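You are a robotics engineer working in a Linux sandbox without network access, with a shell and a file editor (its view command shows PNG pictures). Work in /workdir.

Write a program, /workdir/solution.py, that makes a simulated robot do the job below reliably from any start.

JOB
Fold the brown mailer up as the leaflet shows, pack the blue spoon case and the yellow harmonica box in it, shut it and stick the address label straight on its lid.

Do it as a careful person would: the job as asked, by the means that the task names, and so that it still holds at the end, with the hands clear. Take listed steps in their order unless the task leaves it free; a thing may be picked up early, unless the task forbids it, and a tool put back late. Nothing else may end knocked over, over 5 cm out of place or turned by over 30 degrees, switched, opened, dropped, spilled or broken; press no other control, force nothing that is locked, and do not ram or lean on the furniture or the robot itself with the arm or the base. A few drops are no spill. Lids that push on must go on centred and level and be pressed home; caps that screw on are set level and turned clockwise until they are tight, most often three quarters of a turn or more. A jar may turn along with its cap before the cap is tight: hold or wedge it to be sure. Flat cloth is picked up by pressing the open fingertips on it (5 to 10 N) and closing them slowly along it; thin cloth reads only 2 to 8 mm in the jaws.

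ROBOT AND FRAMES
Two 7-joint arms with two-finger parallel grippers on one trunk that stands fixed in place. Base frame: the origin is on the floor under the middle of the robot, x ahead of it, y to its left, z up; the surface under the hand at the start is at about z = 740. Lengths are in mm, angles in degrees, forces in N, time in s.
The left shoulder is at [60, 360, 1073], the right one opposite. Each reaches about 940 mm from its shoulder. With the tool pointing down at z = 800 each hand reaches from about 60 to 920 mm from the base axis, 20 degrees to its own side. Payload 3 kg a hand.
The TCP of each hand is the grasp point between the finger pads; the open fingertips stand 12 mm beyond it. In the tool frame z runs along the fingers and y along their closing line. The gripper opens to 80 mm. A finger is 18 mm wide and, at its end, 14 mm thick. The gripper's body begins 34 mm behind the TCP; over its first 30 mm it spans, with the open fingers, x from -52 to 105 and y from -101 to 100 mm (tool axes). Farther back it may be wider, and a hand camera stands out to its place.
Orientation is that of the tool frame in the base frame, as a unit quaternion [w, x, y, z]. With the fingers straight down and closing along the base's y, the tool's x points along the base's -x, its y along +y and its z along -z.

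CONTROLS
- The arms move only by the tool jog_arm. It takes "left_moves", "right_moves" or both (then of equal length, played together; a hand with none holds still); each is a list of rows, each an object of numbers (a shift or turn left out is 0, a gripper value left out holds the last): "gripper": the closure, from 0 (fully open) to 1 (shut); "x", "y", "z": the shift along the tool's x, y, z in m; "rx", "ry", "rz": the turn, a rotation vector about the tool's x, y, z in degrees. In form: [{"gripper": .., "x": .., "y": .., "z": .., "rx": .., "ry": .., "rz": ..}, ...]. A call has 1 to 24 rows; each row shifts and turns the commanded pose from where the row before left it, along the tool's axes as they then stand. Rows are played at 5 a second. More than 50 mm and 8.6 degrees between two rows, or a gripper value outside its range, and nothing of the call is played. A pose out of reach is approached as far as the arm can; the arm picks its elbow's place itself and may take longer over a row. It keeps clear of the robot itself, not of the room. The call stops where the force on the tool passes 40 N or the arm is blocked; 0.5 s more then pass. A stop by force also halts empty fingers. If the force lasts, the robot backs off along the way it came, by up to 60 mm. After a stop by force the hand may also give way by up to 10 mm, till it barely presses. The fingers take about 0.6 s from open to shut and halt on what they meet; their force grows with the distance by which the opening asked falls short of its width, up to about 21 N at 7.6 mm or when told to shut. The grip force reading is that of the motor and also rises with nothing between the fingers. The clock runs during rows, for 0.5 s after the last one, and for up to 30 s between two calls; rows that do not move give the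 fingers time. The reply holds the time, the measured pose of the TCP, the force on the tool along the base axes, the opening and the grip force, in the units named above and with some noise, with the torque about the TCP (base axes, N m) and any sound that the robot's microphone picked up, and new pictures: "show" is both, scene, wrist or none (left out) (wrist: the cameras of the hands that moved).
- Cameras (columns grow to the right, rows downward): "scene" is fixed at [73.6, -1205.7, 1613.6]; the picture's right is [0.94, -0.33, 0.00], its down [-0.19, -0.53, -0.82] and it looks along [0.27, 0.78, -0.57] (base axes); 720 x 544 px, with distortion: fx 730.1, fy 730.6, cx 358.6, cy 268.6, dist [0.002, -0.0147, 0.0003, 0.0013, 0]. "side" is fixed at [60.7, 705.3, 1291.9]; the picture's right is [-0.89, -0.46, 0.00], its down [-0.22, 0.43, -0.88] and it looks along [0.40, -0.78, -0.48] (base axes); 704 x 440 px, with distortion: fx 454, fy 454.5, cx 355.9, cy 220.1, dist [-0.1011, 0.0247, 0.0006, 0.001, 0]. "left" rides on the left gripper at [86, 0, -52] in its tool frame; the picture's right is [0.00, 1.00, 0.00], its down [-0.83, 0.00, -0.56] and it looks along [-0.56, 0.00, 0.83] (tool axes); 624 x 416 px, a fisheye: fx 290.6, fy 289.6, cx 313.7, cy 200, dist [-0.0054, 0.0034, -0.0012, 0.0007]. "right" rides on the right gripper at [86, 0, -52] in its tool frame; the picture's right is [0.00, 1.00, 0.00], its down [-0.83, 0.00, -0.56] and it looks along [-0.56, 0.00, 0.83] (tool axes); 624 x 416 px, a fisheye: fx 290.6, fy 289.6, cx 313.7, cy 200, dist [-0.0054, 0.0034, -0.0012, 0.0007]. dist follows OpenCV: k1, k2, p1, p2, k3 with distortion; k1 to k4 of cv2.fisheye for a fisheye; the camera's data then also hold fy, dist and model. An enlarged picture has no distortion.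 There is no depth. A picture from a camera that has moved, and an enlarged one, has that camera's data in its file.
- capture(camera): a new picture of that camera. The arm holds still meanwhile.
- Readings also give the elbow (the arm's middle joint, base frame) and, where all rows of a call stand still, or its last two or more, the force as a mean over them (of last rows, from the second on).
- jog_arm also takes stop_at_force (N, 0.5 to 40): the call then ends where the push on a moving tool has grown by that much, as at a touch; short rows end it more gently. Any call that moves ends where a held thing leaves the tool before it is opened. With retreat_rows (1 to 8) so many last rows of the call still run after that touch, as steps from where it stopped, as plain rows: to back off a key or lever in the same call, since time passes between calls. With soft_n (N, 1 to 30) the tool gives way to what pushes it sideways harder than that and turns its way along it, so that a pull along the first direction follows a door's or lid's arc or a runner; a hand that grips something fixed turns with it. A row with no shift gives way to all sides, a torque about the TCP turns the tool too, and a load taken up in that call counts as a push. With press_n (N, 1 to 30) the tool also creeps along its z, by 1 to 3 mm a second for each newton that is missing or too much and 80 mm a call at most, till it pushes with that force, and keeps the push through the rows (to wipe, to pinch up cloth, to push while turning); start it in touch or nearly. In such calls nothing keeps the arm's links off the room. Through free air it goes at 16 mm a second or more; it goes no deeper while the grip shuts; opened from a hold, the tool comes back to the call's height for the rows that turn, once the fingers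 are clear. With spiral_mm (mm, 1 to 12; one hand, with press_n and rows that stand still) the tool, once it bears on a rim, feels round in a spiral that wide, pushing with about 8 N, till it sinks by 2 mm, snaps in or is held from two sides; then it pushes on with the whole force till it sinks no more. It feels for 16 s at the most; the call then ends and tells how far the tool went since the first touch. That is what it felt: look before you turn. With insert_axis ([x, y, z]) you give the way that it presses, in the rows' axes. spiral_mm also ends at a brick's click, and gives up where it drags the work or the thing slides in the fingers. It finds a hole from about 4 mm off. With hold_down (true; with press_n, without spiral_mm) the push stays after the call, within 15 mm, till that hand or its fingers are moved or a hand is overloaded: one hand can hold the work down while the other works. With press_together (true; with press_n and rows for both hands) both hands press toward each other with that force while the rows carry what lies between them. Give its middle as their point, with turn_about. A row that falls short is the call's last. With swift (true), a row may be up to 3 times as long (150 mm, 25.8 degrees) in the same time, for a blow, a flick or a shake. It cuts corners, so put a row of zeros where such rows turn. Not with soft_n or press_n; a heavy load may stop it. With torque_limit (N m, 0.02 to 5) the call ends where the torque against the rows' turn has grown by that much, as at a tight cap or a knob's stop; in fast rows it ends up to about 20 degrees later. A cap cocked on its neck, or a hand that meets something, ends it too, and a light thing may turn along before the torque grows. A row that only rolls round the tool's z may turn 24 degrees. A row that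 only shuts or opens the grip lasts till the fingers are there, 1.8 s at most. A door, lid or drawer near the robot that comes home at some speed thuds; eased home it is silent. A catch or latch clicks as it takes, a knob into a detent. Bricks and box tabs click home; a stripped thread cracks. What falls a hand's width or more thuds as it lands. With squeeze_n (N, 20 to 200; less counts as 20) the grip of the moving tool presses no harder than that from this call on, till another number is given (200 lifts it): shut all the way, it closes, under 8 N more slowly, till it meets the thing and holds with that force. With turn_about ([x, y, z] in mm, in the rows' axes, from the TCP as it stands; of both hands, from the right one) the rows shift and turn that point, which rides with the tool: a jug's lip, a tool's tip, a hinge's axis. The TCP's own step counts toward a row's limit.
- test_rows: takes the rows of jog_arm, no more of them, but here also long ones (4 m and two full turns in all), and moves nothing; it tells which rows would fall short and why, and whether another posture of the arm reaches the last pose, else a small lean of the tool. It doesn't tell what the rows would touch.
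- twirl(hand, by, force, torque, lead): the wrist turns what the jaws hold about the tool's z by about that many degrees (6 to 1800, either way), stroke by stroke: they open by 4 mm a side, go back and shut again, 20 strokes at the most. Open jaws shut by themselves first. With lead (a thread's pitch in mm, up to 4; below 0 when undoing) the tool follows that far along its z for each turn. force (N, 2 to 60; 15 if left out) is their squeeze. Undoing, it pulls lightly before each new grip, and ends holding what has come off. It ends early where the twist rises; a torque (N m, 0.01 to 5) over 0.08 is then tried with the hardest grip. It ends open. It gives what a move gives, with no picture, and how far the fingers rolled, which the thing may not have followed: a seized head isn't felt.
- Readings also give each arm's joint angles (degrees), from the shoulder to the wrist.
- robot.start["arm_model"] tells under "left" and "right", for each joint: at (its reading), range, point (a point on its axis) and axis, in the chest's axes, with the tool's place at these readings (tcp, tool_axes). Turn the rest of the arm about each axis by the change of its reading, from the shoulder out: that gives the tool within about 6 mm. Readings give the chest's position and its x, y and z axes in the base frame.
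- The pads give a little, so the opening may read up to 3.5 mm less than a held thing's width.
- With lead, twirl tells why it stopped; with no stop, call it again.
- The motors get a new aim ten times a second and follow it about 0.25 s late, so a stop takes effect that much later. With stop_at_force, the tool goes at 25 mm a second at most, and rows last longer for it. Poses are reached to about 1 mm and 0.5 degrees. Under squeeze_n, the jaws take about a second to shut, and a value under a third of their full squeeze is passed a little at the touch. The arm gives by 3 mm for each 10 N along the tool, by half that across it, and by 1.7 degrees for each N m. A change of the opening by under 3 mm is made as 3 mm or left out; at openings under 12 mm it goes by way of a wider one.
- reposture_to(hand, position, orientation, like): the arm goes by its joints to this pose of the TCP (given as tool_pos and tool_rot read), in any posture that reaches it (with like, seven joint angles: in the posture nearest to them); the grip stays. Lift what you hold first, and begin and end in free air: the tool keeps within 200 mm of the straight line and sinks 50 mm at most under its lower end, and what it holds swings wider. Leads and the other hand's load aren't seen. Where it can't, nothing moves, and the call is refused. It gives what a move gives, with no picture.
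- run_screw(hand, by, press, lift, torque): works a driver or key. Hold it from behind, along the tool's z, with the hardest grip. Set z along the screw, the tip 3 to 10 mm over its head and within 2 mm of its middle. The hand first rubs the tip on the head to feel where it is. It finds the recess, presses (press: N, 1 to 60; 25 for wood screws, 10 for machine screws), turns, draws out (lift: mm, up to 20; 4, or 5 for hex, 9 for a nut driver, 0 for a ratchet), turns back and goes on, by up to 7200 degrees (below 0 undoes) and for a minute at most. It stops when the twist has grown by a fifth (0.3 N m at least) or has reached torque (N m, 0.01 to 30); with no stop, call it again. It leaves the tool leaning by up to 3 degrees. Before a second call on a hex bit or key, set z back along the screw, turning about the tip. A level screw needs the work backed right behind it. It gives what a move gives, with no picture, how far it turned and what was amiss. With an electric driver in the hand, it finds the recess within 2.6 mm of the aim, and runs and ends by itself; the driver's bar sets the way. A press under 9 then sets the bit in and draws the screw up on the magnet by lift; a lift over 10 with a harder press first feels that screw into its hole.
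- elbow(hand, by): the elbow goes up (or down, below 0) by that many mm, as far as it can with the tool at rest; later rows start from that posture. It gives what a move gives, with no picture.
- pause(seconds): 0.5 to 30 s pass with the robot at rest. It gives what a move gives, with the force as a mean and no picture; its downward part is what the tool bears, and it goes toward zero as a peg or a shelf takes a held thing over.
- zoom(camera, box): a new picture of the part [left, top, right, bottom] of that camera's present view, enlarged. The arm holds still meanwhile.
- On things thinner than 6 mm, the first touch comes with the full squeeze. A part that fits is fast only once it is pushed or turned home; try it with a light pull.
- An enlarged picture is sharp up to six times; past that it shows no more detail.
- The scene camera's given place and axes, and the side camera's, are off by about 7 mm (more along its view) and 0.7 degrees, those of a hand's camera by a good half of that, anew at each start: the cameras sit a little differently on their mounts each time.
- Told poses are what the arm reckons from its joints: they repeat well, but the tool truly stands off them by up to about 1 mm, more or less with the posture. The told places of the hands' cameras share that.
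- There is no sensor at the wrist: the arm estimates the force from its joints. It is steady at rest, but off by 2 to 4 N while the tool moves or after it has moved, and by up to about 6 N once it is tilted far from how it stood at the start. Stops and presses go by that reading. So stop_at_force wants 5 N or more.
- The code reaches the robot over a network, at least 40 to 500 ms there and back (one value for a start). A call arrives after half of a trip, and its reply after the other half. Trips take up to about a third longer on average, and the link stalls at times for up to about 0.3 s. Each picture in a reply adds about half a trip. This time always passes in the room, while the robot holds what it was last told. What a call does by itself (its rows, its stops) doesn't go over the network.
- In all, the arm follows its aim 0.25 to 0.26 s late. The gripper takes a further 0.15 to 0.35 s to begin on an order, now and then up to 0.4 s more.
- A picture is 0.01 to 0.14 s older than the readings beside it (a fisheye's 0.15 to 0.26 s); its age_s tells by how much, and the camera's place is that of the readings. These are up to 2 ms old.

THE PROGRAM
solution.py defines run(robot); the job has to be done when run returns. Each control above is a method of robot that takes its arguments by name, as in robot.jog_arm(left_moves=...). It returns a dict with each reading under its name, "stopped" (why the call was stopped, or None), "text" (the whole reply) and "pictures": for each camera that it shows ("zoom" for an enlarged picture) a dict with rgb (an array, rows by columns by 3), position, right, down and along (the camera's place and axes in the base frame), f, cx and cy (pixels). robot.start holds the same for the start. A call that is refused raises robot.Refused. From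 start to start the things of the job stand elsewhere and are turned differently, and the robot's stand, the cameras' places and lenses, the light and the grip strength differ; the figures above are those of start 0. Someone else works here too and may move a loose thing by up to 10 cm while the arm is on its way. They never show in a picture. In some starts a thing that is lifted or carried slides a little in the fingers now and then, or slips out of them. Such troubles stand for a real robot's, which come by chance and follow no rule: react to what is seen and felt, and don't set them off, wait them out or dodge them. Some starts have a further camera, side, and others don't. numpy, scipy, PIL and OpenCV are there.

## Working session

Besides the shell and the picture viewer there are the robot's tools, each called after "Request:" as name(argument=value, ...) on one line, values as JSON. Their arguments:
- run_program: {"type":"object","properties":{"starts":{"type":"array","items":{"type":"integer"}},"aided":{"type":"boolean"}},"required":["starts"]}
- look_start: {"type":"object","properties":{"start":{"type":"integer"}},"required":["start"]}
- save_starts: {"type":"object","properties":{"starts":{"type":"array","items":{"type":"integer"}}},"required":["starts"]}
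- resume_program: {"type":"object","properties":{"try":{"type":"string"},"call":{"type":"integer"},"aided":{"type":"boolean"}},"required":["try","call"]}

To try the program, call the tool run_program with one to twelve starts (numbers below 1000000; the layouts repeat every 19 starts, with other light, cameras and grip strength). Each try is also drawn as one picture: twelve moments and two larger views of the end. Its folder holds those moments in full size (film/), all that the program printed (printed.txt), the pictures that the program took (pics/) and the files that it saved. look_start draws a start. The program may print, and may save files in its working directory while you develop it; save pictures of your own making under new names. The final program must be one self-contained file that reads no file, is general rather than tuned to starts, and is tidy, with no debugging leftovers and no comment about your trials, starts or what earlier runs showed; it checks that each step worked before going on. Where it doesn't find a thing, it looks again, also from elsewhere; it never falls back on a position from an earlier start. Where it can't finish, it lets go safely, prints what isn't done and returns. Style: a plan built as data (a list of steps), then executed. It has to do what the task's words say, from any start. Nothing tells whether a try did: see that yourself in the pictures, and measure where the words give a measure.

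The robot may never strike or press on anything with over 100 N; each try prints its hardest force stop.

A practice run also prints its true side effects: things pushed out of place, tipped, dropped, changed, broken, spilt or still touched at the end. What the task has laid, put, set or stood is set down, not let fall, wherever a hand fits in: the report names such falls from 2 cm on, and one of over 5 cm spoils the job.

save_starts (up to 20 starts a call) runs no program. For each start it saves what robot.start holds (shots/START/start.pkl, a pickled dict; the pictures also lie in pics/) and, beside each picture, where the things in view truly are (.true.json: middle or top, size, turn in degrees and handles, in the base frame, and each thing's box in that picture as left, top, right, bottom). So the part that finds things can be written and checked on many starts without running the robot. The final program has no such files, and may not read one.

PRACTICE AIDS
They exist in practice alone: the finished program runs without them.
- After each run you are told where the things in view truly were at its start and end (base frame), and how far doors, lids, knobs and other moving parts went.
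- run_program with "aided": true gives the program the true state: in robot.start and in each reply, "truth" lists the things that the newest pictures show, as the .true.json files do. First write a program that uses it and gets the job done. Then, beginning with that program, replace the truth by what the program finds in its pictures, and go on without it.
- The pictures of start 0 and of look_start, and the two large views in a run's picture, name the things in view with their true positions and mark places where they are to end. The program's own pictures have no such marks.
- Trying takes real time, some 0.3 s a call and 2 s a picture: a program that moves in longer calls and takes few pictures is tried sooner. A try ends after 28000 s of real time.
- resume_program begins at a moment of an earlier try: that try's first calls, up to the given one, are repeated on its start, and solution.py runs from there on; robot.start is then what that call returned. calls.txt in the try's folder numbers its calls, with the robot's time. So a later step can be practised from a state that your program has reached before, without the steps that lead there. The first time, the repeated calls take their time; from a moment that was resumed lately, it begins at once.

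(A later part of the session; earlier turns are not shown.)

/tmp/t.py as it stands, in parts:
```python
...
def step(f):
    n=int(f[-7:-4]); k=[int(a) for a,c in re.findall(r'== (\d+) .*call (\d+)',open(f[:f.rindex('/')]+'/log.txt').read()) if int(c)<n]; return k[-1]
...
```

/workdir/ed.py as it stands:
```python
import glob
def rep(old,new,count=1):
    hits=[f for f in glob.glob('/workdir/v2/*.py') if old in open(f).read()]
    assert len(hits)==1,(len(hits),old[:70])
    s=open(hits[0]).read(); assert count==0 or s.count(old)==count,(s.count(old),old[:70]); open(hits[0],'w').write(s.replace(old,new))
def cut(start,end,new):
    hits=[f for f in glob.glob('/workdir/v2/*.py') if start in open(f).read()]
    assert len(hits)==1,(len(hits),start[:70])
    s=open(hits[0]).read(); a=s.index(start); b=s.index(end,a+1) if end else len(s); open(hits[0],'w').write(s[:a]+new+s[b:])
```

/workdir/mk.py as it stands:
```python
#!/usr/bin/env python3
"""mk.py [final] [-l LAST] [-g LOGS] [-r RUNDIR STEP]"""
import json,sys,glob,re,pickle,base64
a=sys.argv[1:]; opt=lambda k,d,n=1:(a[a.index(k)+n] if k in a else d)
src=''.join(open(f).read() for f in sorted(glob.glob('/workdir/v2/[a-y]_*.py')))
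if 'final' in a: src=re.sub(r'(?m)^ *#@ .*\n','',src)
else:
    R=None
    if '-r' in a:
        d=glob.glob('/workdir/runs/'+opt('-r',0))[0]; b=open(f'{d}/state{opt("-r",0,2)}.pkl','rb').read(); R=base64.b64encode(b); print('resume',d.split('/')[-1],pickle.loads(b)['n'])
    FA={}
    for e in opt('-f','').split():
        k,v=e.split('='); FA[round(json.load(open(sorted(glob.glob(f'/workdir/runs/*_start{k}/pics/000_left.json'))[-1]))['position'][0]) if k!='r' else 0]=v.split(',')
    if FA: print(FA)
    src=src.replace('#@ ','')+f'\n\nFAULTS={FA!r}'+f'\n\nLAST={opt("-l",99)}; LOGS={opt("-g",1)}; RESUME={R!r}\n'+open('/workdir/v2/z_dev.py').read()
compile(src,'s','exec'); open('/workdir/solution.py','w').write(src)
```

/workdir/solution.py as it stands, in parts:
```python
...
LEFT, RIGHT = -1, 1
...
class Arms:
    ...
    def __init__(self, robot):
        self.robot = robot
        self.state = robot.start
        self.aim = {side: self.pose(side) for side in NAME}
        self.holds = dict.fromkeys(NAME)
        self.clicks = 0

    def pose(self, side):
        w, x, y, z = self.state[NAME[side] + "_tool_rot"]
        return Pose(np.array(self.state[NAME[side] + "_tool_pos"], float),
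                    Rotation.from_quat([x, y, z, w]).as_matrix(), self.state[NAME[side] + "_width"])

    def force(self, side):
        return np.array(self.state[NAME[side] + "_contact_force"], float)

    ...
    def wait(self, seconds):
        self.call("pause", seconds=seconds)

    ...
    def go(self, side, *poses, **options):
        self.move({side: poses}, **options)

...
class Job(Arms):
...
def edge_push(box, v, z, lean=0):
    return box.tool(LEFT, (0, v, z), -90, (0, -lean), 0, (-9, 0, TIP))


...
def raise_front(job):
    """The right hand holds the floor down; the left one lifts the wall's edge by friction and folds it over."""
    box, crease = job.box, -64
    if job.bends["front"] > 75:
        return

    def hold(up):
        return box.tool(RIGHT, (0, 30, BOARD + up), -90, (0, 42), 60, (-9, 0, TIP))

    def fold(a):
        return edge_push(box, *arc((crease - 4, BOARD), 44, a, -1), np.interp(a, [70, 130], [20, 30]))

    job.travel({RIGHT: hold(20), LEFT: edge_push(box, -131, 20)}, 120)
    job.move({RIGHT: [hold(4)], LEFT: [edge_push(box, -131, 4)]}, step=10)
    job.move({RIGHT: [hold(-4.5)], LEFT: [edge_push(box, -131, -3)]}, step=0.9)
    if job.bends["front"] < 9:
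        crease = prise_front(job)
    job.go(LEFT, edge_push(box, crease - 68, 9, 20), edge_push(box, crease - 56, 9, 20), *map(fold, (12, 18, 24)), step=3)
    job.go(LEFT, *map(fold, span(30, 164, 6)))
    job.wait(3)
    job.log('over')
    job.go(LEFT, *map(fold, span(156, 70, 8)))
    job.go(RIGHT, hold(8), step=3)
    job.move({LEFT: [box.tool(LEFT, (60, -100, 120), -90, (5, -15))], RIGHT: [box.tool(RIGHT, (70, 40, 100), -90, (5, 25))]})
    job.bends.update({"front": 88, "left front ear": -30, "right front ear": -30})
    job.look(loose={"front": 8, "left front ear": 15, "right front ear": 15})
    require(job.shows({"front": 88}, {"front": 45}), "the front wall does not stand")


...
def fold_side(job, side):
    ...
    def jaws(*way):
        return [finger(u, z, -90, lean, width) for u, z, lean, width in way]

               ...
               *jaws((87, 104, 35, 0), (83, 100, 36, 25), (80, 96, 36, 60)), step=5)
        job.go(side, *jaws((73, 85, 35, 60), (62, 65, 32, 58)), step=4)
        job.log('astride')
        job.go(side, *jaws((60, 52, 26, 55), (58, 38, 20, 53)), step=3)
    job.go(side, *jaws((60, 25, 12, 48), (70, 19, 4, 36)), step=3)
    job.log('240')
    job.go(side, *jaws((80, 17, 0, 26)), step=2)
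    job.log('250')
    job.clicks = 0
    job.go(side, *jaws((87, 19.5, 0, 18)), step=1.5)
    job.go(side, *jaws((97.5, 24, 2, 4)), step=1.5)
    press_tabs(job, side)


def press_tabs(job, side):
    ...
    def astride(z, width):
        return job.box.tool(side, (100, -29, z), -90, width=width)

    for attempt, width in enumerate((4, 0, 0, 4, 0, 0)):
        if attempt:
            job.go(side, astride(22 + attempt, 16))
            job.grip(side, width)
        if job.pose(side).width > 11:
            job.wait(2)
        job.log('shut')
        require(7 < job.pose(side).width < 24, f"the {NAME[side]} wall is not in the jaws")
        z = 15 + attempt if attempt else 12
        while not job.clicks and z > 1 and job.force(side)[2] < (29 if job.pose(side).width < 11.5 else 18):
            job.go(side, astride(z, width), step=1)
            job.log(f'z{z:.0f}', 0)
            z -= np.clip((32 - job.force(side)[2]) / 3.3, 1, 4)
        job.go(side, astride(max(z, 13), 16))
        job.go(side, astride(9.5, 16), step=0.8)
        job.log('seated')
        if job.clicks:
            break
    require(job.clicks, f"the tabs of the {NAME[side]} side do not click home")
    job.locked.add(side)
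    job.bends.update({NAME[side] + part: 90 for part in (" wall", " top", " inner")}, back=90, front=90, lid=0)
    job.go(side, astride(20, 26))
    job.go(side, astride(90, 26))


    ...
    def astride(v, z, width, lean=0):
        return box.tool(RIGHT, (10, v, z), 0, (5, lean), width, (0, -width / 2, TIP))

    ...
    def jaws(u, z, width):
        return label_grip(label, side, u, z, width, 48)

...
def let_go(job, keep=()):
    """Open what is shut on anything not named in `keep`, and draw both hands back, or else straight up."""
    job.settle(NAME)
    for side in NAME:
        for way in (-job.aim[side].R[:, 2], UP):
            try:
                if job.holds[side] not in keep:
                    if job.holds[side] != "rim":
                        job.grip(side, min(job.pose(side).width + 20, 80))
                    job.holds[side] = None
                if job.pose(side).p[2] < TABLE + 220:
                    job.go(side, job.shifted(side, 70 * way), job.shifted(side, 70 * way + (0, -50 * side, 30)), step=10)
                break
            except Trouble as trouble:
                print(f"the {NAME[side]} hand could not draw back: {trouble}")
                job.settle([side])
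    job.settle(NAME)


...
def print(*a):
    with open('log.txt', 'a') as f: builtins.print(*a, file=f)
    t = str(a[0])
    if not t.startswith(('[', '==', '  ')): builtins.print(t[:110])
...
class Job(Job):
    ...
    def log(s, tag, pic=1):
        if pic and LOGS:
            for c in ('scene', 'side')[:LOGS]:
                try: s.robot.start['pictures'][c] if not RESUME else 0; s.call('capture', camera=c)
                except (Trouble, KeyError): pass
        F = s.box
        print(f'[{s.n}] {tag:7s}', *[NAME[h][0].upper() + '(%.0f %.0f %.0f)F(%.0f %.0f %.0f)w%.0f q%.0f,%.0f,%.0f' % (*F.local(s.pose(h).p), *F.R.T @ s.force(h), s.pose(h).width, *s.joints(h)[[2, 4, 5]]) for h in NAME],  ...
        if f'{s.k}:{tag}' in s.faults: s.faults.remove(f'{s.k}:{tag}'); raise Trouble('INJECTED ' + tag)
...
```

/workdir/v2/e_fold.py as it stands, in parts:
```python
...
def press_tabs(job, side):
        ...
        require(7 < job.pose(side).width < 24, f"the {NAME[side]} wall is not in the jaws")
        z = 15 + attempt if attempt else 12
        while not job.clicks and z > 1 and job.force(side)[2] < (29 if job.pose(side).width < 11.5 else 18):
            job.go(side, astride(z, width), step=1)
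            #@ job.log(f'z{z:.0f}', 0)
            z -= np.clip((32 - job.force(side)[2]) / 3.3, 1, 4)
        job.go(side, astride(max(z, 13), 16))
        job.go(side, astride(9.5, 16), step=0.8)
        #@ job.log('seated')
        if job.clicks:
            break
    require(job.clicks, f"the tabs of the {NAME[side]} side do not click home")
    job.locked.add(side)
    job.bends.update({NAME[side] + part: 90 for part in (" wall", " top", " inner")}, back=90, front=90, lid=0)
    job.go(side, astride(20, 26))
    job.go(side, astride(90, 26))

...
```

```bash
cd /workdir; python3 - <<'E'
exec(open('/workdir/ed.py').read())
rep('''    job.clicks = 0
    job.go(side, *jaws((87, 19.5, 0, 18)), step=1.5)''','''    job.go(side, *jaws((87, 19.5, 0, 18)), step=1.5)''')
cut('''        z = 15 + attempt if attempt else 12''','''        #@ job.log('seated')''','''        z, most = 15 + attempt if attempt else 12, 32 + attempt / 2
        while not job.clicks and z > 1 and job.force(side)[2] < (most - 3 if job.pose(side).width < 11.5 else 18):
            job.go(side, astride(z, width), step=1)
            #@ job.log(f'z{z:.0f}', 0)
            z -= np.clip((most - job.force(side)[2]) / 3.3, 1, 4)
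        if not job.clicks:
            job.wait(3)
        job.go(side, astride(19, 16))
        job.go(side, astride(9.5, 16), step=1.5)
''')
rep('''    job.locked.add(side)
''','''    job.clicks = 0
    job.locked.add(side)
''')
rep('''        self.clicks = 0
''','''        self.clicks = 0         # heard since the last side was locked
''')
rep('''    job.go(LEFT, edge_push(box, crease - 68, 9, 20), edge_push(box, crease - 56, 9, 20), *map(fold, (12, 18, 24)), step=3)
''','''    job.go(LEFT, edge_push(box, crease - 68, 20, 20), step=4)
    job.go(LEFT, edge_push(box, crease - 68, 9, 20), edge_push(box, crease - 56, 9, 20), *map(fold, (12, 18, 24)), step=4)
''')
E
./mk.py final; python3 -m pyflakes solution.py 2>&1 | head; grep -n '#@' solution.py | head; awk 'length>125' solution.py | wc -l; wc solution.py; grep -n "^# ----" -B3 solution.py | head -60
```

```text
python3.13: No module named pyflakes
0
 1488  8694 68029 solution.py
42-        raise Trouble(complaint)
43-
44-
45:# ---------------------------------------------------------------- geometry
--
126-        return Pose(other.world(self.local(pose.p)), other.R @ self.R.T @ pose.R, pose.width)
127-
128-
129:# ---------------------------------------------------------------- arms
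--
286-            depths = {side: depths[side] + lack[side] / 3.3 for side in poses}
287-
288-
289:# ---------------------------------------------------------------- shapes
--
389-LABEL = block("the label", white, 66, 95)
390-
391-
392:# ---------------------------------------------------------------- sight
--
573-    return [(frame, view) for _, frame, view in sorted(found, key=lambda entry: -entry[0])]
574-
575-
576:# ---------------------------------------------------------------- what the robot knows
--
734-        job.clear &= ~footprint([upright(job.seen[LABEL.name]).world([(u, v, 0) for u, v in oblong(-62, 62, -26, 97)])])
735-
736-
737:# ---------------------------------------------------------------- folding
--
1101-    require(job.shows({wall: 90}, {wall: 50}), f"the {wall} has sprung open")
1102-
1103-
1104:# ---------------------------------------------------------------- the lid
--
1168-    require(job.shows({wing: 95}, {wing: 30}), f"the {wing} does not stand")
1169-
1170-
1171:# ---------------------------------------------------------------- packing
--
1248-    job.go(LEFT, fingers(end - 6, 19), fingers(end - 6, 100), step=15)
1249-
1250-
1251:# ---------------------------------------------------------------- shutting
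--
1317-    job.bends.update({"lid": 90, "tuck": 90})
1318-
1319-
1320:# ---------------------------------------------------------------- the label
--
1423-    require(label and abs(wrap(label.yaw - job.box.yaw)) < 5, "the label does not lie straight on the lid")
1424-
1425-
1426:# ---------------------------------------------------------------- the plan
```

```bash
cd /workdir; python3 - <<'E'
exec(open('/workdir/ed.py').read())
rep('''            except Trouble as trouble:
                print(f"{step.name}: {trouble}")''','''            except (Trouble, ValueError, cv2.error) as trouble:
                print(f"{step.name}: {trouble}")''')
E
./mk.py final; cp solution.py /workdir/dev/final_106.py; cp -r v2 v2_106
```

```text
(no output)
```

Request:
run_program(starts=[93,94,95,96,97,98,99,100,101,102,103,104])

```text
start 93: the program ran to its end; ended at 783 s after 431 calls; force stops 0; side effects: none; picture: runs/106_start93/film.png
truly, at the start (base frame, mm): brown mailer middle [382.0, 50.0, 741.0], turned -75.0 degrees; blue spoon case middle [376.0, 442.0, 756.0], turned -137.0 degrees; brown mailer inside top [386.0, 51.0, 743.0], turned -75.0 degrees; yellow harmonica box middle [433.0, 375.0, 757.0], turned -144.0 degrees; address label middle [376.0, -316.0, 815.0], turned -69.0 degrees; brown mailer right back ear middle [505.0, -51.0, 741.0], turned to 0.0 degrees (shut 90.0, open 0.0); brown mailer right lid wing middle [592.0, -12.0, 741.0], turned to 0.0 degrees (shut 90.0, open 0.0); brown mailer right inner wall middle [434.0, -142.0, 741.0], turned to 0.0 degrees (shut 90.0, open 0.0); brown mailer right wall top middle [425.0, -111.0, 741.0], turned to 0.0 degrees (shut 90.0, open 0.0); brown mailer right outer wall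 middle [417.0, -79.0, 741.0], turned to 0.0 degrees (shut 90.0, open 0.0); brown mailer lid middle [561.0, 98.0, 741.0], turned to 0.0 degrees (shut 90.0, open 0.0); sold tray middle [404.0, 408.0, 745.0], turned -140.0 degrees; brown mailer back wall middle [473.0, 74.0, 741.0], turned to -0.0 degrees (shut 90.0, open 0.0); label feeder middle [409.0, -303.0, 777.0], turned -69.0 degrees; mailer leaflet middle [840.0, 41.0, 873.0], turned -97.0 degrees; brown mailer tuck flap middle [646.0, 121.0, 741.0], turned to -0.0 degrees (shut 90.0, open 0.0)
truly, at the end (base frame, mm): brown mailer middle [459.0, 2.0, 741.0], turned -90.0 degrees; blue spoon case middle [498.0, 4.0, 754.0], turned -89.0 degrees; brown mailer inside top [463.0, 2.0, 743.0], turned -90.0 degrees; yellow harmonica box middle [438.0, 0.0, 755.0], turned -89.0 degrees; address label middle [455.0, -16.0, 800.0], turned -90.0 degrees; brown mailer right wall top middle [460.0, -98.0, 801.0], turned to 88.8 degrees (shut 90.0, open 0.0); brown mailer left wall top middle [458.0, 102.0, 801.0], turned to 88.9 degrees (shut 90.0, open 0.0); brown mailer right lid wing middle [460.0, -90.0, 776.0], turned to 89.9 degrees (shut 90.0, open 0.0); brown mailer left lid wing middle [458.0, 93.0, 776.0], turned to 92.9 degrees (shut 90.0, open 0.0); brown mailer right outer wall middle [460.0, -101.0, 771.0], turned to 89.5 degrees (shut 90.0, open 0.0); brown mailer right inner wall middle [460.0, -94.0, 772.0], turned to 90.5 degrees (shut 90.0, open 0.0); brown mailer left outer wall middle [458.0, 106.0, 771.0], turned to 89.5 degrees (shut 90.0, open 0.0); brown mailer left inner wall middle [458.0, 99.0, 772.0], turned to 90.4 degrees (shut 90.0, open 0.0); brown mailer right back ear middle [495.0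, -98.0, 769.0], turned to 89.6 degrees (shut 90.0, open 0.0); brown mailer left back ear middle [493.0, 103.0, 769.0], turned to 89.6 degrees (shut 90.0, open 0.0); brown mailer right front ear middle [424.0, -98.0, 770.0], turned to 89.6 degrees (shut 90.0, open 0.0)
truly, parts that move: brown mailer right back ear turns from 90 (shut) to 0 (open) degrees: 0 at the start, 0 to 153.6 on the way, 89.6 at the end; brown mailer right lid wing turns from 90 (shut) to 0 (open) degrees: 0 at the start, -1.4 to 157.5 on the way, 89.9 at the end; brown mailer right inner wall turns from 90 (shut) to 0 (open) degrees: 0 at the start, 0 to 109.3 on the way, 90.5 at the end; brown mailer right wall top turns from 90 (shut) to 0 (open) degrees: 0 at the start, 0 to 99.2 on the way, 88.8 at the end; brown mailer right outer wall turns from 90 (shut) to 0 (open) degrees: 0 at the start, 0 to 90.4 on the way, 89.5 at the end; brown mailer lid turns from 90 (shut) to 0 (open) degrees: 0 at the start, -110.3 to 91.5 on the way, 91.5 at the end; brown mailer back wall turns from 90 (shut) to 0 (open) degrees: -0 at the start, -0 to 107.5 on the way, 90.6 at the end; brown mailer tuck flap turns from 90 (shut) to 0 (open) degrees: -0 at the start, -0 to 113.2 on the way, 88 at the end
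The mailer is folded, packed, shut and labelled.

start 94: the program ran to its end; ended at 808 s after 443 calls; force stops 0; side effects: none; picture: runs/106_start94/film.png
truly, at the start (base frame, mm): brown mailer middle [486.0, -87.0, 741.0], turned -66.0 degrees; blue spoon case middle [509.0, 349.0, 756.0], turned -132.0 degrees; brown mailer inside top [490.0, -85.0, 743.0], turned -66.0 degrees; yellow harmonica box middle [572.0, 287.0, 757.0], turned -139.0 degrees; address label middle [558.0, -388.0, 815.0], turned -93.0 degrees; brown mailer right back ear middle [623.0, -166.0, 741.0], turned to 0.0 degrees (shut 90.0, open 0.0); brown mailer right wall top middle [555.0, -238.0, 741.0], turned to 0.0 degrees (shut 90.0, open 0.0); brown mailer right inner wall middle [568.0, -267.0, 741.0], turned to 0.0 degrees (shut 90.0, open 0.0); brown mailer right outer wall middle [541.0, -208.0, 741.0], turned to 0.0 degrees (shut 90.0, open 0.0); brown mailer right lid wing middle [703.0, -113.0, 741.0], turned to 0.0 degrees (shut 90.0, open 0.0); label feeder middle [593.0, -389.0, 777.0], turned -93.0 degrees; brown mailer back wall middle [571.0, -48.0, 741.0], turned to -0.0 degrees (shut 90.0, open 0.0); brown mailer right front ear middle [455.0, -242.0, 741.0], turned to -0.0 degrees (shut 90.0, open 0.0); brown mailer lid middle [655.0, -10.0, 741.0], turned to 0.0 degrees (shut 90.0, open 0.0); sold tray middle [540.0, 318.0, 745.0], turned -135.0 degrees; brown mailer left lid wing middle [609.0, 94.0, 741.0], turned to 0.0 degrees (shut 90.0, open 0.0)
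truly, at the end (base frame, mm): brown mailer middle [463.0, 5.0, 741.0], turned -90.0 degrees; blue spoon case middle [503.0, 6.0, 754.0], turned -90.0 degrees; brown mailer inside top [467.0, 5.0, 743.0], turned -90.0 degrees; yellow harmonica box middle [448.0, 4.0, 755.0], turned -88.0 degrees; address label middle [461.0, -13.0, 800.0], turned -90.0 degrees; brown mailer left wall top middle [463.0, 105.0, 801.0], turned to 87.8 degrees (shut 90.0, open 0.0); brown mailer right wall top middle [463.0, -95.0, 801.0], turned to 86.5 degrees (shut 90.0, open 0.0); brown mailer right lid wing middle [464.0, -87.0, 776.0], turned to 90.6 degrees (shut 90.0, open 0.0); brown mailer left lid wing middle [463.0, 96.0, 776.0], turned to 92.2 degrees (shut 90.0, open 0.0); brown mailer left outer wall middle [463.0, 108.0, 771.0], turned to 89.5 degrees (shut 90.0, open 0.0); brown mailer right outer wall middle [463.0, -99.0, 771.0], turned to 89.5 degrees (shut 90.0, open 0.0); brown mailer right inner wall middle [463.0, -92.0, 772.0], turned to 92.8 degrees (shut 90.0, open 0.0); brown mailer left inner wall middle [463.0, 101.0, 772.0], turned to 91.5 degrees (shut 90.0, open 0.0); brown mailer left back ear middle [498.0, 105.0, 769.0], turned to 89.6 degrees (shut 90.0, open 0.0); brown mailer right back ear middle [499.0, -95.0, 769.0], turned to 89.6 degrees (shut 90.0, open 0.0); brown mailer left front ear middle [427.0, 105.0, 770.0], turned to 89.6 degrees (shut 90.0, open 0.0)
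truly, parts that move: brown mailer right back ear turns from 90 (shut) to 0 (open) degrees: 0 at the start, 0 to 156.8 on the way, 89.6 at the end; brown mailer right wall top turns from 90 (shut) to 0 (open) degrees: 0 at the start, 0 to 98.9 on the way, 86.5 at the end; brown mailer right inner wall turns from 90 (shut) to 0 (open) degrees: 0 at the start, 0 to 111.1 on the way, 92.8 at the end; brown mailer right outer wall turns from 90 (shut) to 0 (open) degrees: 0 at the start, 0 to 90.4 on the way, 89.5 at the end; brown mailer right lid wing turns from 90 (shut) to 0 (open) degrees: 0 at the start, -1.5 to 158.8 on the way, 90.6 at the end; brown mailer back wall turns from 90 (shut) to 0 (open) degrees: -0 at the start, -0 to 106.8 on the way, 90.6 at the end; brown mailer right front ear turns from 90 (shut) to 0 (open) degrees: -0 at the start, -43.9 to 151.9 on the way, 89.6 at the end; brown mailer lid turns from 90 (shut) to 0 (open) degrees: 0 at the start, -110.8 to 91.5 on the way, 91.5 at the end
The mailer is folded, packed, shut and labelled.

start 95: the program ran to its end; ended at 989 s after 510 calls; force stops 2, the hardest at 40 N; side effects: none; picture: runs/106_start95/film.png
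truly, at the start (base frame, mm): brown mailer middle [456.0, -197.0, 741.0], turned -41.0 degrees; blue spoon case middle [379.0, 305.0, 756.0], turned -179.0 degrees; brown mailer inside top [458.0, -194.0, 743.0], turned -41.0 degrees; yellow harmonica box middle [376.0, 217.0, 757.0], turned 174.0 degrees; address label middle [412.0, -521.0, 815.0], turned -59.0 degrees; brown mailer right front ear middle [492.0, -351.0, 741.0], turned to -0.0 degrees (shut 90.0, open 0.0); brown mailer front wall middle [394.0, -268.0, 741.0], turned to 0.0 degrees (shut 90.0, open 0.0); label feeder middle [442.0, -503.0, 777.0], turned -59.0 degrees; brown mailer tuck flap middle [636.0, 9.0, 741.0], turned to -0.0 degrees (shut 90.0, open 0.0); brown mailer right outer wall middle [556.0, -285.0, 741.0], turned to 0.0 degrees (shut 90.0, open 0.0); brown mailer left lid wing middle [493.0, 18.0, 741.0], turned to 0.0 degrees (shut 90.0, open 0.0); brown mailer right wall top middle [581.0, -307.0, 741.0], turned to 0.0 degrees (shut 90.0, open 0.0); brown mailer right inner wall middle [605.0, -328.0, 741.0], turned to 0.0 degrees (shut 90.0, open 0.0); brown mailer lid middle [578.0, -58.0, 741.0], turned to 0.0 degrees (shut 90.0, open 0.0); brown mailer left front ear middle [298.0, -182.0, 741.0], turned to -0.0 degrees (shut 90.0, open 0.0); brown mailer right back ear middle [613.0, -213.0, 741.0], turned to 0.0 degrees (shut 90.0, open 0.0)
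truly, at the end (base frame, mm): brown mailer middle [482.0, -26.0, 741.0], turned -93.0 degrees; blue spoon case middle [507.0, -28.0, 754.0], turned 90.0 degrees; brown mailer inside top [486.0, -26.0, 743.0], turned -93.0 degrees; yellow harmonica box middle [461.0, -26.0, 755.0], turned 89.0 degrees; address label middle [479.0, -43.0, 800.0], turned -93.0 degrees; brown mailer left wall top middle [488.0, 74.0, 801.0], turned to 88.7 degrees (shut 90.0, open 0.0); brown mailer right wall top middle [477.0, -126.0, 801.0], turned to 85.6 degrees (shut 90.0, open 0.0); brown mailer left lid wing middle [487.0, 66.0, 776.0], turned to 91.3 degrees (shut 90.0, open 0.0); brown mailer right lid wing middle [477.0, -117.0, 776.0], turned to 90.9 degrees (shut 90.0, open 0.0); brown mailer left outer wall middle [488.0, 78.0, 771.0], turned to 89.5 degrees (shut 90.0, open 0.0); brown mailer left inner wall middle [487.0, 71.0, 772.0], turned to 90.6 degrees (shut 90.0, open 0.0); brown mailer right outer wall middle [477.0, -129.0, 771.0], turned to 89.5 degrees (shut 90.0, open 0.0); brown mailer right inner wall middle [477.0, -122.0, 772.0], turned to 93.6 degrees (shut 90.0, open 0.0); brown mailer right back ear middle [512.0, -128.0, 769.0], turned to 89.6 degrees (shut 90.0, open 0.0); brown mailer left back ear middle [523.0, 72.0, 769.0], turned to 89.6 degrees (shut 90.0, open 0.0); brown mailer left front ear middle [452.0, 76.0, 770.0], turned to 89.6 degrees (shut 90.0, open 0.0)
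truly, parts that move: brown mailer right front ear turns from 90 (shut) to 0 (open) degrees: -0 at the start, -69.1 to 153.5 on the way, 89.6 at the end; brown mailer front wall turns from 90 (shut) to 0 (open) degrees: 0 at the start, 0 to 158.2 on the way, 89.8 at the end; brown mailer tuck flap turns from 90 (shut) to 0 (open) degrees: -0 at the start, -0 to 113.3 on the way, 88 at the end; brown mailer right outer wall turns from 90 (shut) to 0 (open) degrees: 0 at the start, 0 to 90.4 on the way, 89.5 at the end; brown mailer left lid wing turns from 90 (shut) to 0 (open) degrees: 0 at the start, -1.5 to 159.4 on the way, 91.3 at the end; brown mailer right wall top turns from 90 (shut) to 0 (open) degrees: 0 at the start, 0 to 99.3 on the way, 85.6 at the end; brown mailer right inner wall turns from 90 (shut) to 0 (open) degrees: 0 at the start, 0 to 109.1 on the way, 93.6 at the end; brown mailer lid turns from 90 (shut) to 0 (open) degrees: 0 at the start, -110.4 to 91.5 on the way, 91.5 at the end
raise the front wall: stopped in row 11 (right hand): the force on the tool passed its limit at 40 N (the readings are from after the stop); the commanded pose is now the measured one
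pack the harmonica box: stopped in row 5 (left hand): the force on the tool passed its limit at 40 N (the readings are from after the stop); the commanded pose is now the measured one
The mailer is folded, packed, shut and labelled.

start 96: the program ran to its end; ended at 803 s after 437 calls; force stops 0; side effects: none; picture: runs/106_start96/film.png
truly, at the start (base frame, mm): brown mailer middle [467.0, -89.0, 741.0], turned -38.0 degrees; blue spoon case middle [525.0, 376.0, 756.0], turned 158.0 degrees; brown mailer inside top [470.0, -86.0, 743.0], turned -38.0 degrees; yellow harmonica box middle [489.0, 296.0, 757.0], turned 151.0 degrees; address label middle [418.0, -453.0, 815.0], turned -110.0 degrees; brown mailer right front ear middle [513.0, -241.0, 741.0], turned to -0.0 degrees (shut 90.0, open 0.0); brown mailer left lid wing middle [492.0, 128.0, 741.0], turned to 0.0 degrees (shut 90.0, open 0.0); brown mailer front wall middle [410.0, -163.0, 741.0], turned to 0.0 degrees (shut 90.0, open 0.0); brown mailer right outer wall middle [573.0, -171.0, 741.0], turned to 0.0 degrees (shut 90.0, open 0.0); brown mailer tuck flap middle [635.0, 127.0, 741.0], turned to -0.0 degrees (shut 90.0, open 0.0); brown mailer lid middle [581.0, 57.0, 741.0], turned to 0.0 degrees (shut 90.0, open 0.0); brown mailer right wall top middle [599.0, -191.0, 741.0], turned to 0.0 degrees (shut 90.0, open 0.0); brown mailer right inner wall middle [624.0, -211.0, 741.0], turned to 0.0 degrees (shut 90.0, open 0.0); sold tray middle [507.0, 336.0, 745.0], turned 155.0 degrees; brown mailer left back ear middle [422.0, 62.0, 741.0], turned to 0.0 degrees (shut 90.0, open 0.0); brown mailer right back ear middle [626.0, -95.0, 741.0], turned to 0.0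 degrees (shut 90.0, open 0.0)
truly, at the end (base frame, mm): brown mailer middle [468.0, 4.0, 741.0], turned -91.0 degrees; blue spoon case middle [507.0, 3.0, 754.0], turned 91.0 degrees; brown mailer inside top [472.0, 4.0, 743.0], turned -91.0 degrees; yellow harmonica box middle [450.0, 1.0, 755.0], turned 90.0 degrees; address label middle [465.0, -16.0, 800.0], turned -91.0 degrees; brown mailer right wall top middle [467.0, -96.0, 801.0], turned to 88.5 degrees (shut 90.0, open 0.0); brown mailer left wall top middle [468.0, 105.0, 801.0], turned to 88.7 degrees (shut 90.0, open 0.0); brown mailer right lid wing middle [467.0, -88.0, 776.0], turned to 90.1 degrees (shut 90.0, open 0.0); brown mailer left lid wing middle [469.0, 96.0, 776.0], turned to 90.9 degrees (shut 90.0, open 0.0); brown mailer right outer wall middle [467.0, -99.0, 771.0], turned to 89.5 degrees (shut 90.0, open 0.0); brown mailer right inner wall middle [467.0, -92.0, 772.0], turned to 90.8 degrees (shut 90.0, open 0.0); brown mailer left outer wall middle [469.0, 108.0, 771.0], turned to 89.5 degrees (shut 90.0, open 0.0); brown mailer left inner wall middle [468.0, 101.0, 772.0], turned to 90.6 degrees (shut 90.0, open 0.0); brown mailer right back ear middle [502.0, -96.0, 769.0], turned to 89.6 degrees (shut 90.0, open 0.0); brown mailer left back ear middle [504.0, 104.0, 769.0], turned to 89.6 degrees (shut 90.0, open 0.0); brown mailer right front ear middle [431.0, -95.0, 770.0], turned to 89.6 degrees (shut 90.0, open 0.0)
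truly, parts that move: brown mailer right front ear turns from 90 (shut) to 0 (open) degrees: -0 at the start, -68.8 to 153.4 on the way, 89.6 at the end; brown mailer left lid wing turns from 90 (shut) to 0 (open) degrees: 0 at the start, -1.5 to 159.2 on the way, 90.9 at the end; brown mailer front wall turns from 90 (shut) to 0 (open) degrees: 0 at the start, 0 to 158.1 on the way, 89.8 at the end; brown mailer right outer wall turns from 90 (shut) to 0 (open) degrees: 0 at the start, 0 to 90.4 on the way, 89.5 at the end; brown mailer tuck flap turns from 90 (shut) to 0 (open) degrees: -0 at the start, -0 to 113.3 on the way, 88 at the end; brown mailer lid turns from 90 (shut) to 0 (open) degrees: 0 at the start, -110.3 to 91.5 on the way, 91.5 at the end; brown mailer right wall top turns from 90 (shut) to 0 (open) degrees: 0 at the start, 0 to 99.6 on the way, 88.5 at the end; brown mailer right inner wall turns from 90 (shut) to 0 (open) degrees: 0 at the start, 0 to 109.3 on the way, 90.8 at the end
The mailer is folded, packed, shut and labelled.

start 97: the program ran to its end; ended at 769 s after 438 calls; force stops 0; side effects: none; picture: runs/106_start97/film.png
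truly, at the start (base frame, mm): brown mailer middle [379.0, -101.0, 741.0], turned -88.0 degrees; blue spoon case middle [537.0, 272.0, 756.0], turned 67.0 degrees; brown mailer inside top [383.0, -101.0, 743.0], turned -88.0 degrees; yellow harmonica box middle [458.0, 311.0, 757.0], turned 60.0 degrees; address label middle [393.0, -478.0, 815.0], turned -58.0 degrees; sold tray middle [497.0, 292.0, 745.0], turned 64.0 degrees; brown mailer left lid wing middle [562.0, 19.0, 741.0], turned to 0.0 degrees (shut 90.0, open 0.0); brown mailer left back ear middle [467.0, 31.0, 741.0], turned to 0.0 degrees (shut 90.0, open 0.0); brown mailer left inner wall middle [372.0, 97.0, 741.0], turned to 0.0 degrees (shut 90.0, open 0.0); label feeder middle [423.0, -459.0, 777.0], turned -58.0 degrees; brown mailer left wall top middle [373.0, 65.0, 741.0], turned to 0.0 degrees (shut 90.0, open 0.0); brown mailer right back ear middle [476.0, -226.0, 741.0], turned to 0.0 degrees (shut 90.0, open 0.0); brown mailer right inner wall middle [386.0, -299.0, 741.0], turned to 0.0 degrees (shut 90.0, open 0.0); brown mailer left outer wall middle [374.0, 32.0, 741.0], turned to 0.0 degrees (shut 90.0, open 0.0); brown mailer right wall top middle [385.0, -267.0, 741.0], turned to 0.0 degrees (shut 90.0, open 0.0); brown mailer right lid wing middle [570.0, -208.0, 741.0], turned to 0.0 degrees (shut 90.0, open 0.0)
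truly, at the end (base frame, mm): brown mailer middle [459.0, -9.0, 741.0], turned -89.0 degrees; blue spoon case middle [499.0, -9.0, 754.0], turned 92.0 degrees; brown mailer inside top [463.0, -9.0, 743.0], turned -89.0 degrees; yellow harmonica box middle [440.0, -12.0, 755.0], turned 91.0 degrees; address label middle [456.0, -28.0, 800.0], turned -90.0 degrees; brown mailer left wall top middle [458.0, 91.0, 801.0], turned to 88.4 degrees (shut 90.0, open 0.0); brown mailer right wall top middle [460.0, -110.0, 801.0], turned to 89.0 degrees (shut 90.0, open 0.0); brown mailer left lid wing middle [458.0, 82.0, 776.0], turned to 92.3 degrees (shut 90.0, open 0.0); brown mailer right lid wing middle [460.0, -101.0, 776.0], turned to 90.7 degrees (shut 90.0, open 0.0); brown mailer left outer wall middle [458.0, 94.0, 771.0], turned to 89.5 degrees (shut 90.0, open 0.0); brown mailer right outer wall middle [460.0, -113.0, 771.0], turned to 89.5 degrees (shut 90.0, open 0.0); brown mailer left inner wall middle [458.0, 87.0, 772.0], turned to 90.9 degrees (shut 90.0, open 0.0); brown mailer right inner wall middle [460.0, -106.0, 772.0], turned to 90.3 degrees (shut 90.0, open 0.0); brown mailer left back ear middle [493.0, 91.0, 769.0], turned to 89.6 degrees (shut 90.0, open 0.0); brown mailer right back ear middle [495.0, -109.0, 769.0], turned to 89.6 degrees (shut 90.0, open 0.0); brown mailer right front ear middle [425.0, -110.0, 770.0], turned to 89.6 degrees (shut 90.0, open 0.0)
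truly, parts that move: brown mailer left lid wing turns from 90 (shut) to 0 (open) degrees: 0 at the start, -1.5 to 161.8 on the way, 92.3 at the end; brown mailer left back ear turns from 90 (shut) to 0 (open) degrees: 0 at the start, 0 to 157 on the way, 89.6 at the end; brown mailer left inner wall turns from 90 (shut) to 0 (open) degrees: 0 at the start, 0 to 108.9 on the way, 90.9 at the end; brown mailer left wall top turns from 90 (shut) to 0 (open) degrees: 0 at the start, 0 to 99.4 on the way, 88.4 at the end; brown mailer right back ear turns from 90 (shut) to 0 (open) degrees: 0 at the start, 0 to 154.6 on the way, 89.6 at the end; brown mailer right inner wall turns from 90 (shut) to 0 (open) degrees: 0 at the start, 0 to 109 on the way, 90.3 at the end; brown mailer left outer wall turns from 90 (shut) to 0 (open) degrees: 0 at the start, 0 to 90.4 on the way, 89.5 at the end; brown mailer right wall top turns from 90 (shut) to 0 (open) degrees: 0 at the start, 0 to 99.3 on the way, 89 at the end
The mailer is folded, packed, shut and labelled.

start 98: the program ran to its end; ended at 780 s after 453 calls; force stops 0; side effects: none; picture: runs/106_start98/film.png
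truly, at the start (base frame, mm): brown mailer middle [431.0, 33.0, 741.0], turned -118.0 degrees; blue spoon case middle [530.0, 390.0, 756.0], turned 94.0 degrees; brown mailer inside top [434.0, 31.0, 743.0], turned -118.0 degrees; yellow harmonica box middle [442.0, 389.0, 757.0], turned 87.0 degrees; address label middle [354.0, -428.0, 815.0], turned -58.0 degrees; sold tray middle [486.0, 389.0, 745.0], turned 91.0 degrees; brown mailer left front ear middle [409.0, 189.0, 741.0], turned to -0.0 degrees (shut 90.0, open 0.0); brown mailer left inner wall middle [523.0, 208.0, 741.0], turned to 0.0 degrees (shut 90.0, open 0.0); brown mailer left wall top middle [508.0, 179.0, 741.0], turned to 0.0 degrees (shut 90.0, open 0.0); brown mailer left outer wall middle [493.0, 150.0, 741.0], turned to 0.0 degrees (shut 90.0, open 0.0); brown mailer right lid wing middle [543.0, -155.0, 741.0], turned to 0.0 degrees (shut 90.0, open 0.0); brown mailer right back ear middle [452.0, -124.0, 741.0], turned to 0.0 degrees (shut 90.0, open 0.0); brown mailer back wall middle [513.0, -11.0, 741.0], turned to -0.0 degrees (shut 90.0, open 0.0); brown mailer lid middle [595.0, -54.0, 741.0], turned to 0.0 degrees (shut 90.0, open 0.0); brown mailer front wall middle [348.0, 76.0, 741.0], turned to 0.0 degrees (shut 90.0, open 0.0); brown mailer right outer wall middle [369.0, -85.0, 741.0], turned to 0.0 degrees (shut 90.0, open 0.0)
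truly, at the end (base frame, mm): brown mailer middle [458.0, 6.0, 741.0], turned -90.0 degrees; blue spoon case middle [495.0, 7.0, 754.0], turned 90.0 degrees; brown mailer inside top [462.0, 6.0, 743.0], turned -90.0 degrees; yellow harmonica box middle [437.0, 5.0, 755.0], turned 89.0 degrees; address label middle [456.0, -14.0, 800.0], turned -88.0 degrees; brown mailer right wall top middle [458.0, -94.0, 801.0], turned to 88.3 degrees (shut 90.0, open 0.0); brown mailer left wall top middle [458.0, 107.0, 801.0], turned to 88.4 degrees (shut 90.0, open 0.0); brown mailer right lid wing middle [458.0, -86.0, 776.0], turned to 90.2 degrees (shut 90.0, open 0.0); brown mailer left lid wing middle [458.0, 98.0, 776.0], turned to 92.0 degrees (shut 90.0, open 0.0); brown mailer right outer wall middle [458.0, -97.0, 771.0], turned to 89.5 degrees (shut 90.0, open 0.0); brown mailer left outer wall middle [458.0, 110.0, 771.0], turned to 89.5 degrees (shut 90.0, open 0.0); brown mailer right inner wall middle [458.0, -90.0, 772.0], turned to 91.0 degrees (shut 90.0, open 0.0); brown mailer left inner wall middle [458.0, 103.0, 772.0], turned to 90.9 degrees (shut 90.0, open 0.0); brown mailer right back ear middle [493.0, -94.0, 769.0], turned to 89.6 degrees (shut 90.0, open 0.0); brown mailer left back ear middle [493.0, 106.0, 769.0], turned to 89.6 degrees (shut 90.0, open 0.0); brown mailer right front ear middle [422.0, -94.0, 770.0], turned to 89.6 degrees (shut 90.0, open 0.0)
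truly, parts that move: brown mailer left front ear turns from 90 (shut) to 0 (open) degrees: -0 at the start, -44.7 to 154.8 on the way, 89.6 at the end; brown mailer left inner wall turns from 90 (shut) to 0 (open) degrees: 0 at the start, 0 to 109.2 on the way, 90.9 at the end; brown mailer left wall top turns from 90 (shut) to 0 (open) degrees: 0 at the start, 0 to 99.5 on the way, 88.4 at the end; brown mailer left outer wall turns from 90 (shut) to 0 (open) degrees: 0 at the start, 0 to 90.4 on the way, 89.5 at the end; brown mailer right lid wing turns from 90 (shut) to 0 (open) degrees: 0 at the start, -1.4 to 159 on the way, 90.2 at the end; brown mailer right back ear turns from 90 (shut) to 0 (open) degrees: 0 at the start, 0 to 156.6 on the way, 89.6 at the end; brown mailer back wall turns from 90 (shut) to 0 (open) degrees: -0 at the start, -0 to 106.8 on the way, 90.6 at the end; brown mailer lid turns from 90 (shut) to 0 (open) degrees: 0 at the start, -109.9 to 91.5 on the way, 91.5 at the end
The mailer is folded, packed, shut and labelled.

start 99: the program ran to its end; ended at 960 s after 456 calls; force stops 0; side effects: none; picture: runs/106_start99/film.png
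truly, at the start (base frame, mm): brown mailer middle [523.0, -222.0, 741.0], turned -7.0 degrees; blue spoon case middle [559.0, 267.0, 756.0], turned 102.0 degrees; brown mailer inside top [524.0, -218.0, 743.0], turned -7.0 degrees; yellow harmonica box middle [473.0, 253.0, 757.0], turned 95.0 degrees; address label middle [430.0, -492.0, 815.0], turned -96.0 degrees; brown mailer front wall middle [512.0, -315.0, 741.0], turned to 0.0 degrees (shut 90.0, open 0.0); label feeder middle [465.0, -496.0, 777.0], turned -96.0 degrees; brown mailer left front ear middle [385.0, -298.0, 741.0], turned to -0.0 degrees (shut 90.0, open 0.0); brown mailer left outer wall middle [391.0, -206.0, 741.0], turned to 0.0 degrees (shut 90.0, open 0.0); brown mailer left wall top middle [359.0, -202.0, 741.0], turned to 0.0 degrees (shut 90.0, open 0.0); brown mailer right front ear middle [640.0, -329.0, 741.0], turned to -0.0 degrees (shut 90.0, open 0.0); brown mailer left inner wall middle [327.0, -198.0, 741.0], turned to 0.0 degrees (shut 90.0, open 0.0); brown mailer right outer wall middle [655.0, -238.0, 741.0], turned to 0.0 degrees (shut 90.0, open 0.0); brown mailer back wall middle [535.0, -129.0, 741.0], turned to -0.0 degrees (shut 90.0, open 0.0); brown mailer left back ear middle [407.0, -115.0, 741.0], turned to 0.0 degrees (shut 90.0, open 0.0); brown mailer tuck flap middle [556.0, 50.0, 741.0], turned to -0.0 degrees (shut 90.0, open 0.0)
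truly, at the end (base frame, mm): brown mailer middle [461.0, -20.0, 741.0], turned -87.0 degrees; blue spoon case middle [502.0, -18.0, 754.0], turned 93.0 degrees; brown mailer inside top [465.0, -19.0, 743.0], turned -87.0 degrees; yellow harmonica box middle [443.0, -23.0, 755.0], turned 94.0 degrees; address label middle [459.0, -39.0, 800.0], turned -87.0 degrees; brown mailer right wall top middle [465.0, -120.0, 801.0], turned to 88.4 degrees (shut 90.0, open 0.0); brown mailer left wall top middle [456.0, 81.0, 801.0], turned to 88.6 degrees (shut 90.0, open 0.0); brown mailer right lid wing middle [465.0, -111.0, 776.0], turned to 91.2 degrees (shut 90.0, open 0.0); brown mailer left lid wing middle [457.0, 71.0, 776.0], turned to 92.5 degrees (shut 90.0, open 0.0); brown mailer right outer wall middle [465.0, -123.0, 771.0], turned to 89.5 degrees (shut 90.0, open 0.0); brown mailer right inner wall middle [465.0, -116.0, 772.0], turned to 90.9 degrees (shut 90.0, open 0.0); brown mailer left outer wall middle [456.0, 84.0, 771.0], turned to 89.5 degrees (shut 90.0, open 0.0); brown mailer left inner wall middle [456.0, 77.0, 772.0], turned to 90.7 degrees (shut 90.0, open 0.0); brown mailer right back ear middle [500.0, -118.0, 769.0], turned to 89.6 degrees (shut 90.0, open 0.0); brown mailer left back ear middle [491.0, 82.0, 769.0], turned to 89.6 degrees (shut 90.0, open 0.0); brown mailer right front ear middle [430.0, -121.0, 770.0], turned to 89.6 degrees (shut 90.0, open 0.0)
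truly, parts that move: brown mailer front wall turns from 90 (shut) to 0 (open) degrees: 0 at the start, 0 to 151.7 on the way, 89.8 at the end; brown mailer left front ear turns from 90 (shut) to 0 (open) degrees: -0 at the start, -47.4 to 154.4 on the way, 89.6 at the end; brown mailer left outer wall turns from 90 (shut) to 0 (open) degrees: 0 at the start, 0 to 90.4 on the way, 89.5 at the end; brown mailer left wall top turns from 90 (shut) to 0 (open) degrees: 0 at the start, 0 to 99.5 on the way, 88.6 at the end; brown mailer right front ear turns from 90 (shut) to 0 (open) degrees: -0 at the start, -47.4 to 153.2 on the way, 89.6 at the end; brown mailer left inner wall turns from 90 (shut) to 0 (open) degrees: 0 at the start, 0 to 109.6 on the way, 90.7 at the end; brown mailer right outer wall turns from 90 (shut) to 0 (open) degrees: 0 at the start, 0 to 90.4 on the way, 89.5 at the end; brown mailer back wall turns from 90 (shut) to 0 (open) degrees: -0 at the start, -0 to 106.9 on the way, 90.6 at the end
The mailer is folded, packed, shut and labelled.

start 100: the program ran to its end; ended at 1035 s after 514 calls; force stops 2, the hardest at 47 N; side effects: none; picture: runs/106_start100/film.png
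truly, at the start (base frame, mm): brown mailer middle [354.0, -90.0, 741.0], turned -118.0 degrees; blue spoon case middle [344.0, 321.0, 756.0], turned -156.0 degrees; brown mailer inside top [357.0, -92.0, 743.0], turned -118.0 degrees; yellow harmonica box middle [376.0, 239.0, 757.0], turned -163.0 degrees; address label middle [327.0, -431.0, 815.0], turned -115.0 degrees; brown mailer tuck flap middle [595.0, -220.0, 741.0], turned to -0.0 degrees (shut 90.0, open 0.0); brown mailer lid middle [517.0, -178.0, 741.0], turned to 0.0 degrees (shut 90.0, open 0.0); brown mailer right lid wing middle [465.0, -279.0, 741.0], turned to 0.0 degrees (shut 90.0, open 0.0); brown mailer left lid wing middle [573.0, -79.0, 741.0], turned to 0.0 degrees (shut 90.0, open 0.0); brown mailer back wall middle [436.0, -135.0, 741.0], turned to -0.0 degrees (shut 90.0, open 0.0); brown mailer right back ear middle [374.0, -247.0, 741.0], turned to 0.0 degrees (shut 90.0, open 0.0); brown mailer left inner wall middle [448.0, 84.0, 741.0], turned to 0.0 degrees (shut 90.0, open 0.0); sold tray middle [360.0, 280.0, 745.0], turned -159.0 degrees; label feeder middle [359.0, -447.0, 777.0], turned -115.0 degrees; brown mailer left wall top middle [433.0, 56.0, 741.0], turned to 0.0 degrees (shut 90.0, open 0.0); mailer leaflet middle [866.0, -44.0, 873.0], turned -91.0 degrees
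truly, at the end (base frame, mm): brown mailer middle [468.0, -5.0, 741.0], turned -91.0 degrees; blue spoon case middle [507.0, -2.0, 754.0], turned 89.0 degrees; brown mailer inside top [472.0, -5.0, 743.0], turned -91.0 degrees; yellow harmonica box middle [445.0, -5.0, 755.0], turned 90.0 degrees; address label middle [465.0, -26.0, 800.0], turned -91.0 degrees; brown mailer left wall top middle [469.0, 95.0, 801.0], turned to 86.4 degrees (shut 90.0, open 0.0); brown mailer right wall top middle [466.0, -105.0, 801.0], turned to 89.7 degrees (shut 90.0, open 0.0); brown mailer left lid wing middle [469.0, 85.0, 776.0], turned to 94.0 degrees (shut 90.0, open 0.0); brown mailer right lid wing middle [467.0, -96.0, 776.0], turned to 94.3 degrees (shut 90.0, open 0.0); brown mailer right outer wall middle [466.0, -109.0, 771.0], turned to 89.5 degrees (shut 90.0, open 0.0); brown mailer left outer wall middle [469.0, 98.0, 771.0], turned to 89.5 degrees (shut 90.0, open 0.0); brown mailer left inner wall middle [469.0, 91.0, 772.0], turned to 92.9 degrees (shut 90.0, open 0.0); brown mailer right inner wall middle [466.0, -102.0, 772.0], turned to 89.6 degrees (shut 90.0, open 0.0); brown mailer right back ear middle [501.0, -106.0, 769.0], turned to 89.6 degrees (shut 90.0, open 0.0); brown mailer left back ear middle [504.0, 94.0, 769.0], turned to 89.6 degrees (shut 90.0, open 0.0); brown mailer left front ear middle [433.0, 95.0, 770.0], turned to 89.6 degrees (shut 90.0, open 0.0)
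truly, parts that move: brown mailer tuck flap turns from 90 (shut) to 0 (open) degrees: -0 at the start, -0 to 113.4 on the way, 88 at the end; brown mailer lid turns from 90 (shut) to 0 (open) degrees: 0 at the start, -110.8 to 91.5 on the way, 91.5 at the end; brown mailer right lid wing turns from 90 (shut) to 0 (open) degrees: 0 at the start, -1.4 to 165 on the way, 94.3 at the end; brown mailer left lid wing turns from 90 (shut) to 0 (open) degrees: 0 at the start, -3.1 to 164.1 on the way, 94 at the end; brown mailer back wall turns from 90 (shut) to 0 (open) degrees: -0 at the start, -0 to 107.1 on the way, 90.6 at the end; brown mailer right back ear turns from 90 (shut) to 0 (open) degrees: 0 at the start, 0 to 155.8 on the way, 89.6 at the end; brown mailer left inner wall turns from 90 (shut) to 0 (open) degrees: 0 at the start, 0 to 109.1 on the way, 92.9 at the end; brown mailer left wall top turns from 90 (shut) to 0 (open) degrees: 0 at the start, 0 to 99.5 on the way, 86.4 at the end
fold the right side: stopped in row 8 (right hand): the force on the tool passed its limit at 47 N (the readings are from after the stop); the commanded pose is now the measured one
fold the right side: stopped in row 20 (right hand): the force on the tool passed its limit at 41 N (the readings are from after the stop); the commanded pose is now the measured one
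The mailer is folded, packed, shut and labelled.

start 101: the program ran to its end; ended at 946 s after 482 calls; force stops 2, the hardest at 40 N; side effects: none; picture: runs/106_start101/film.png
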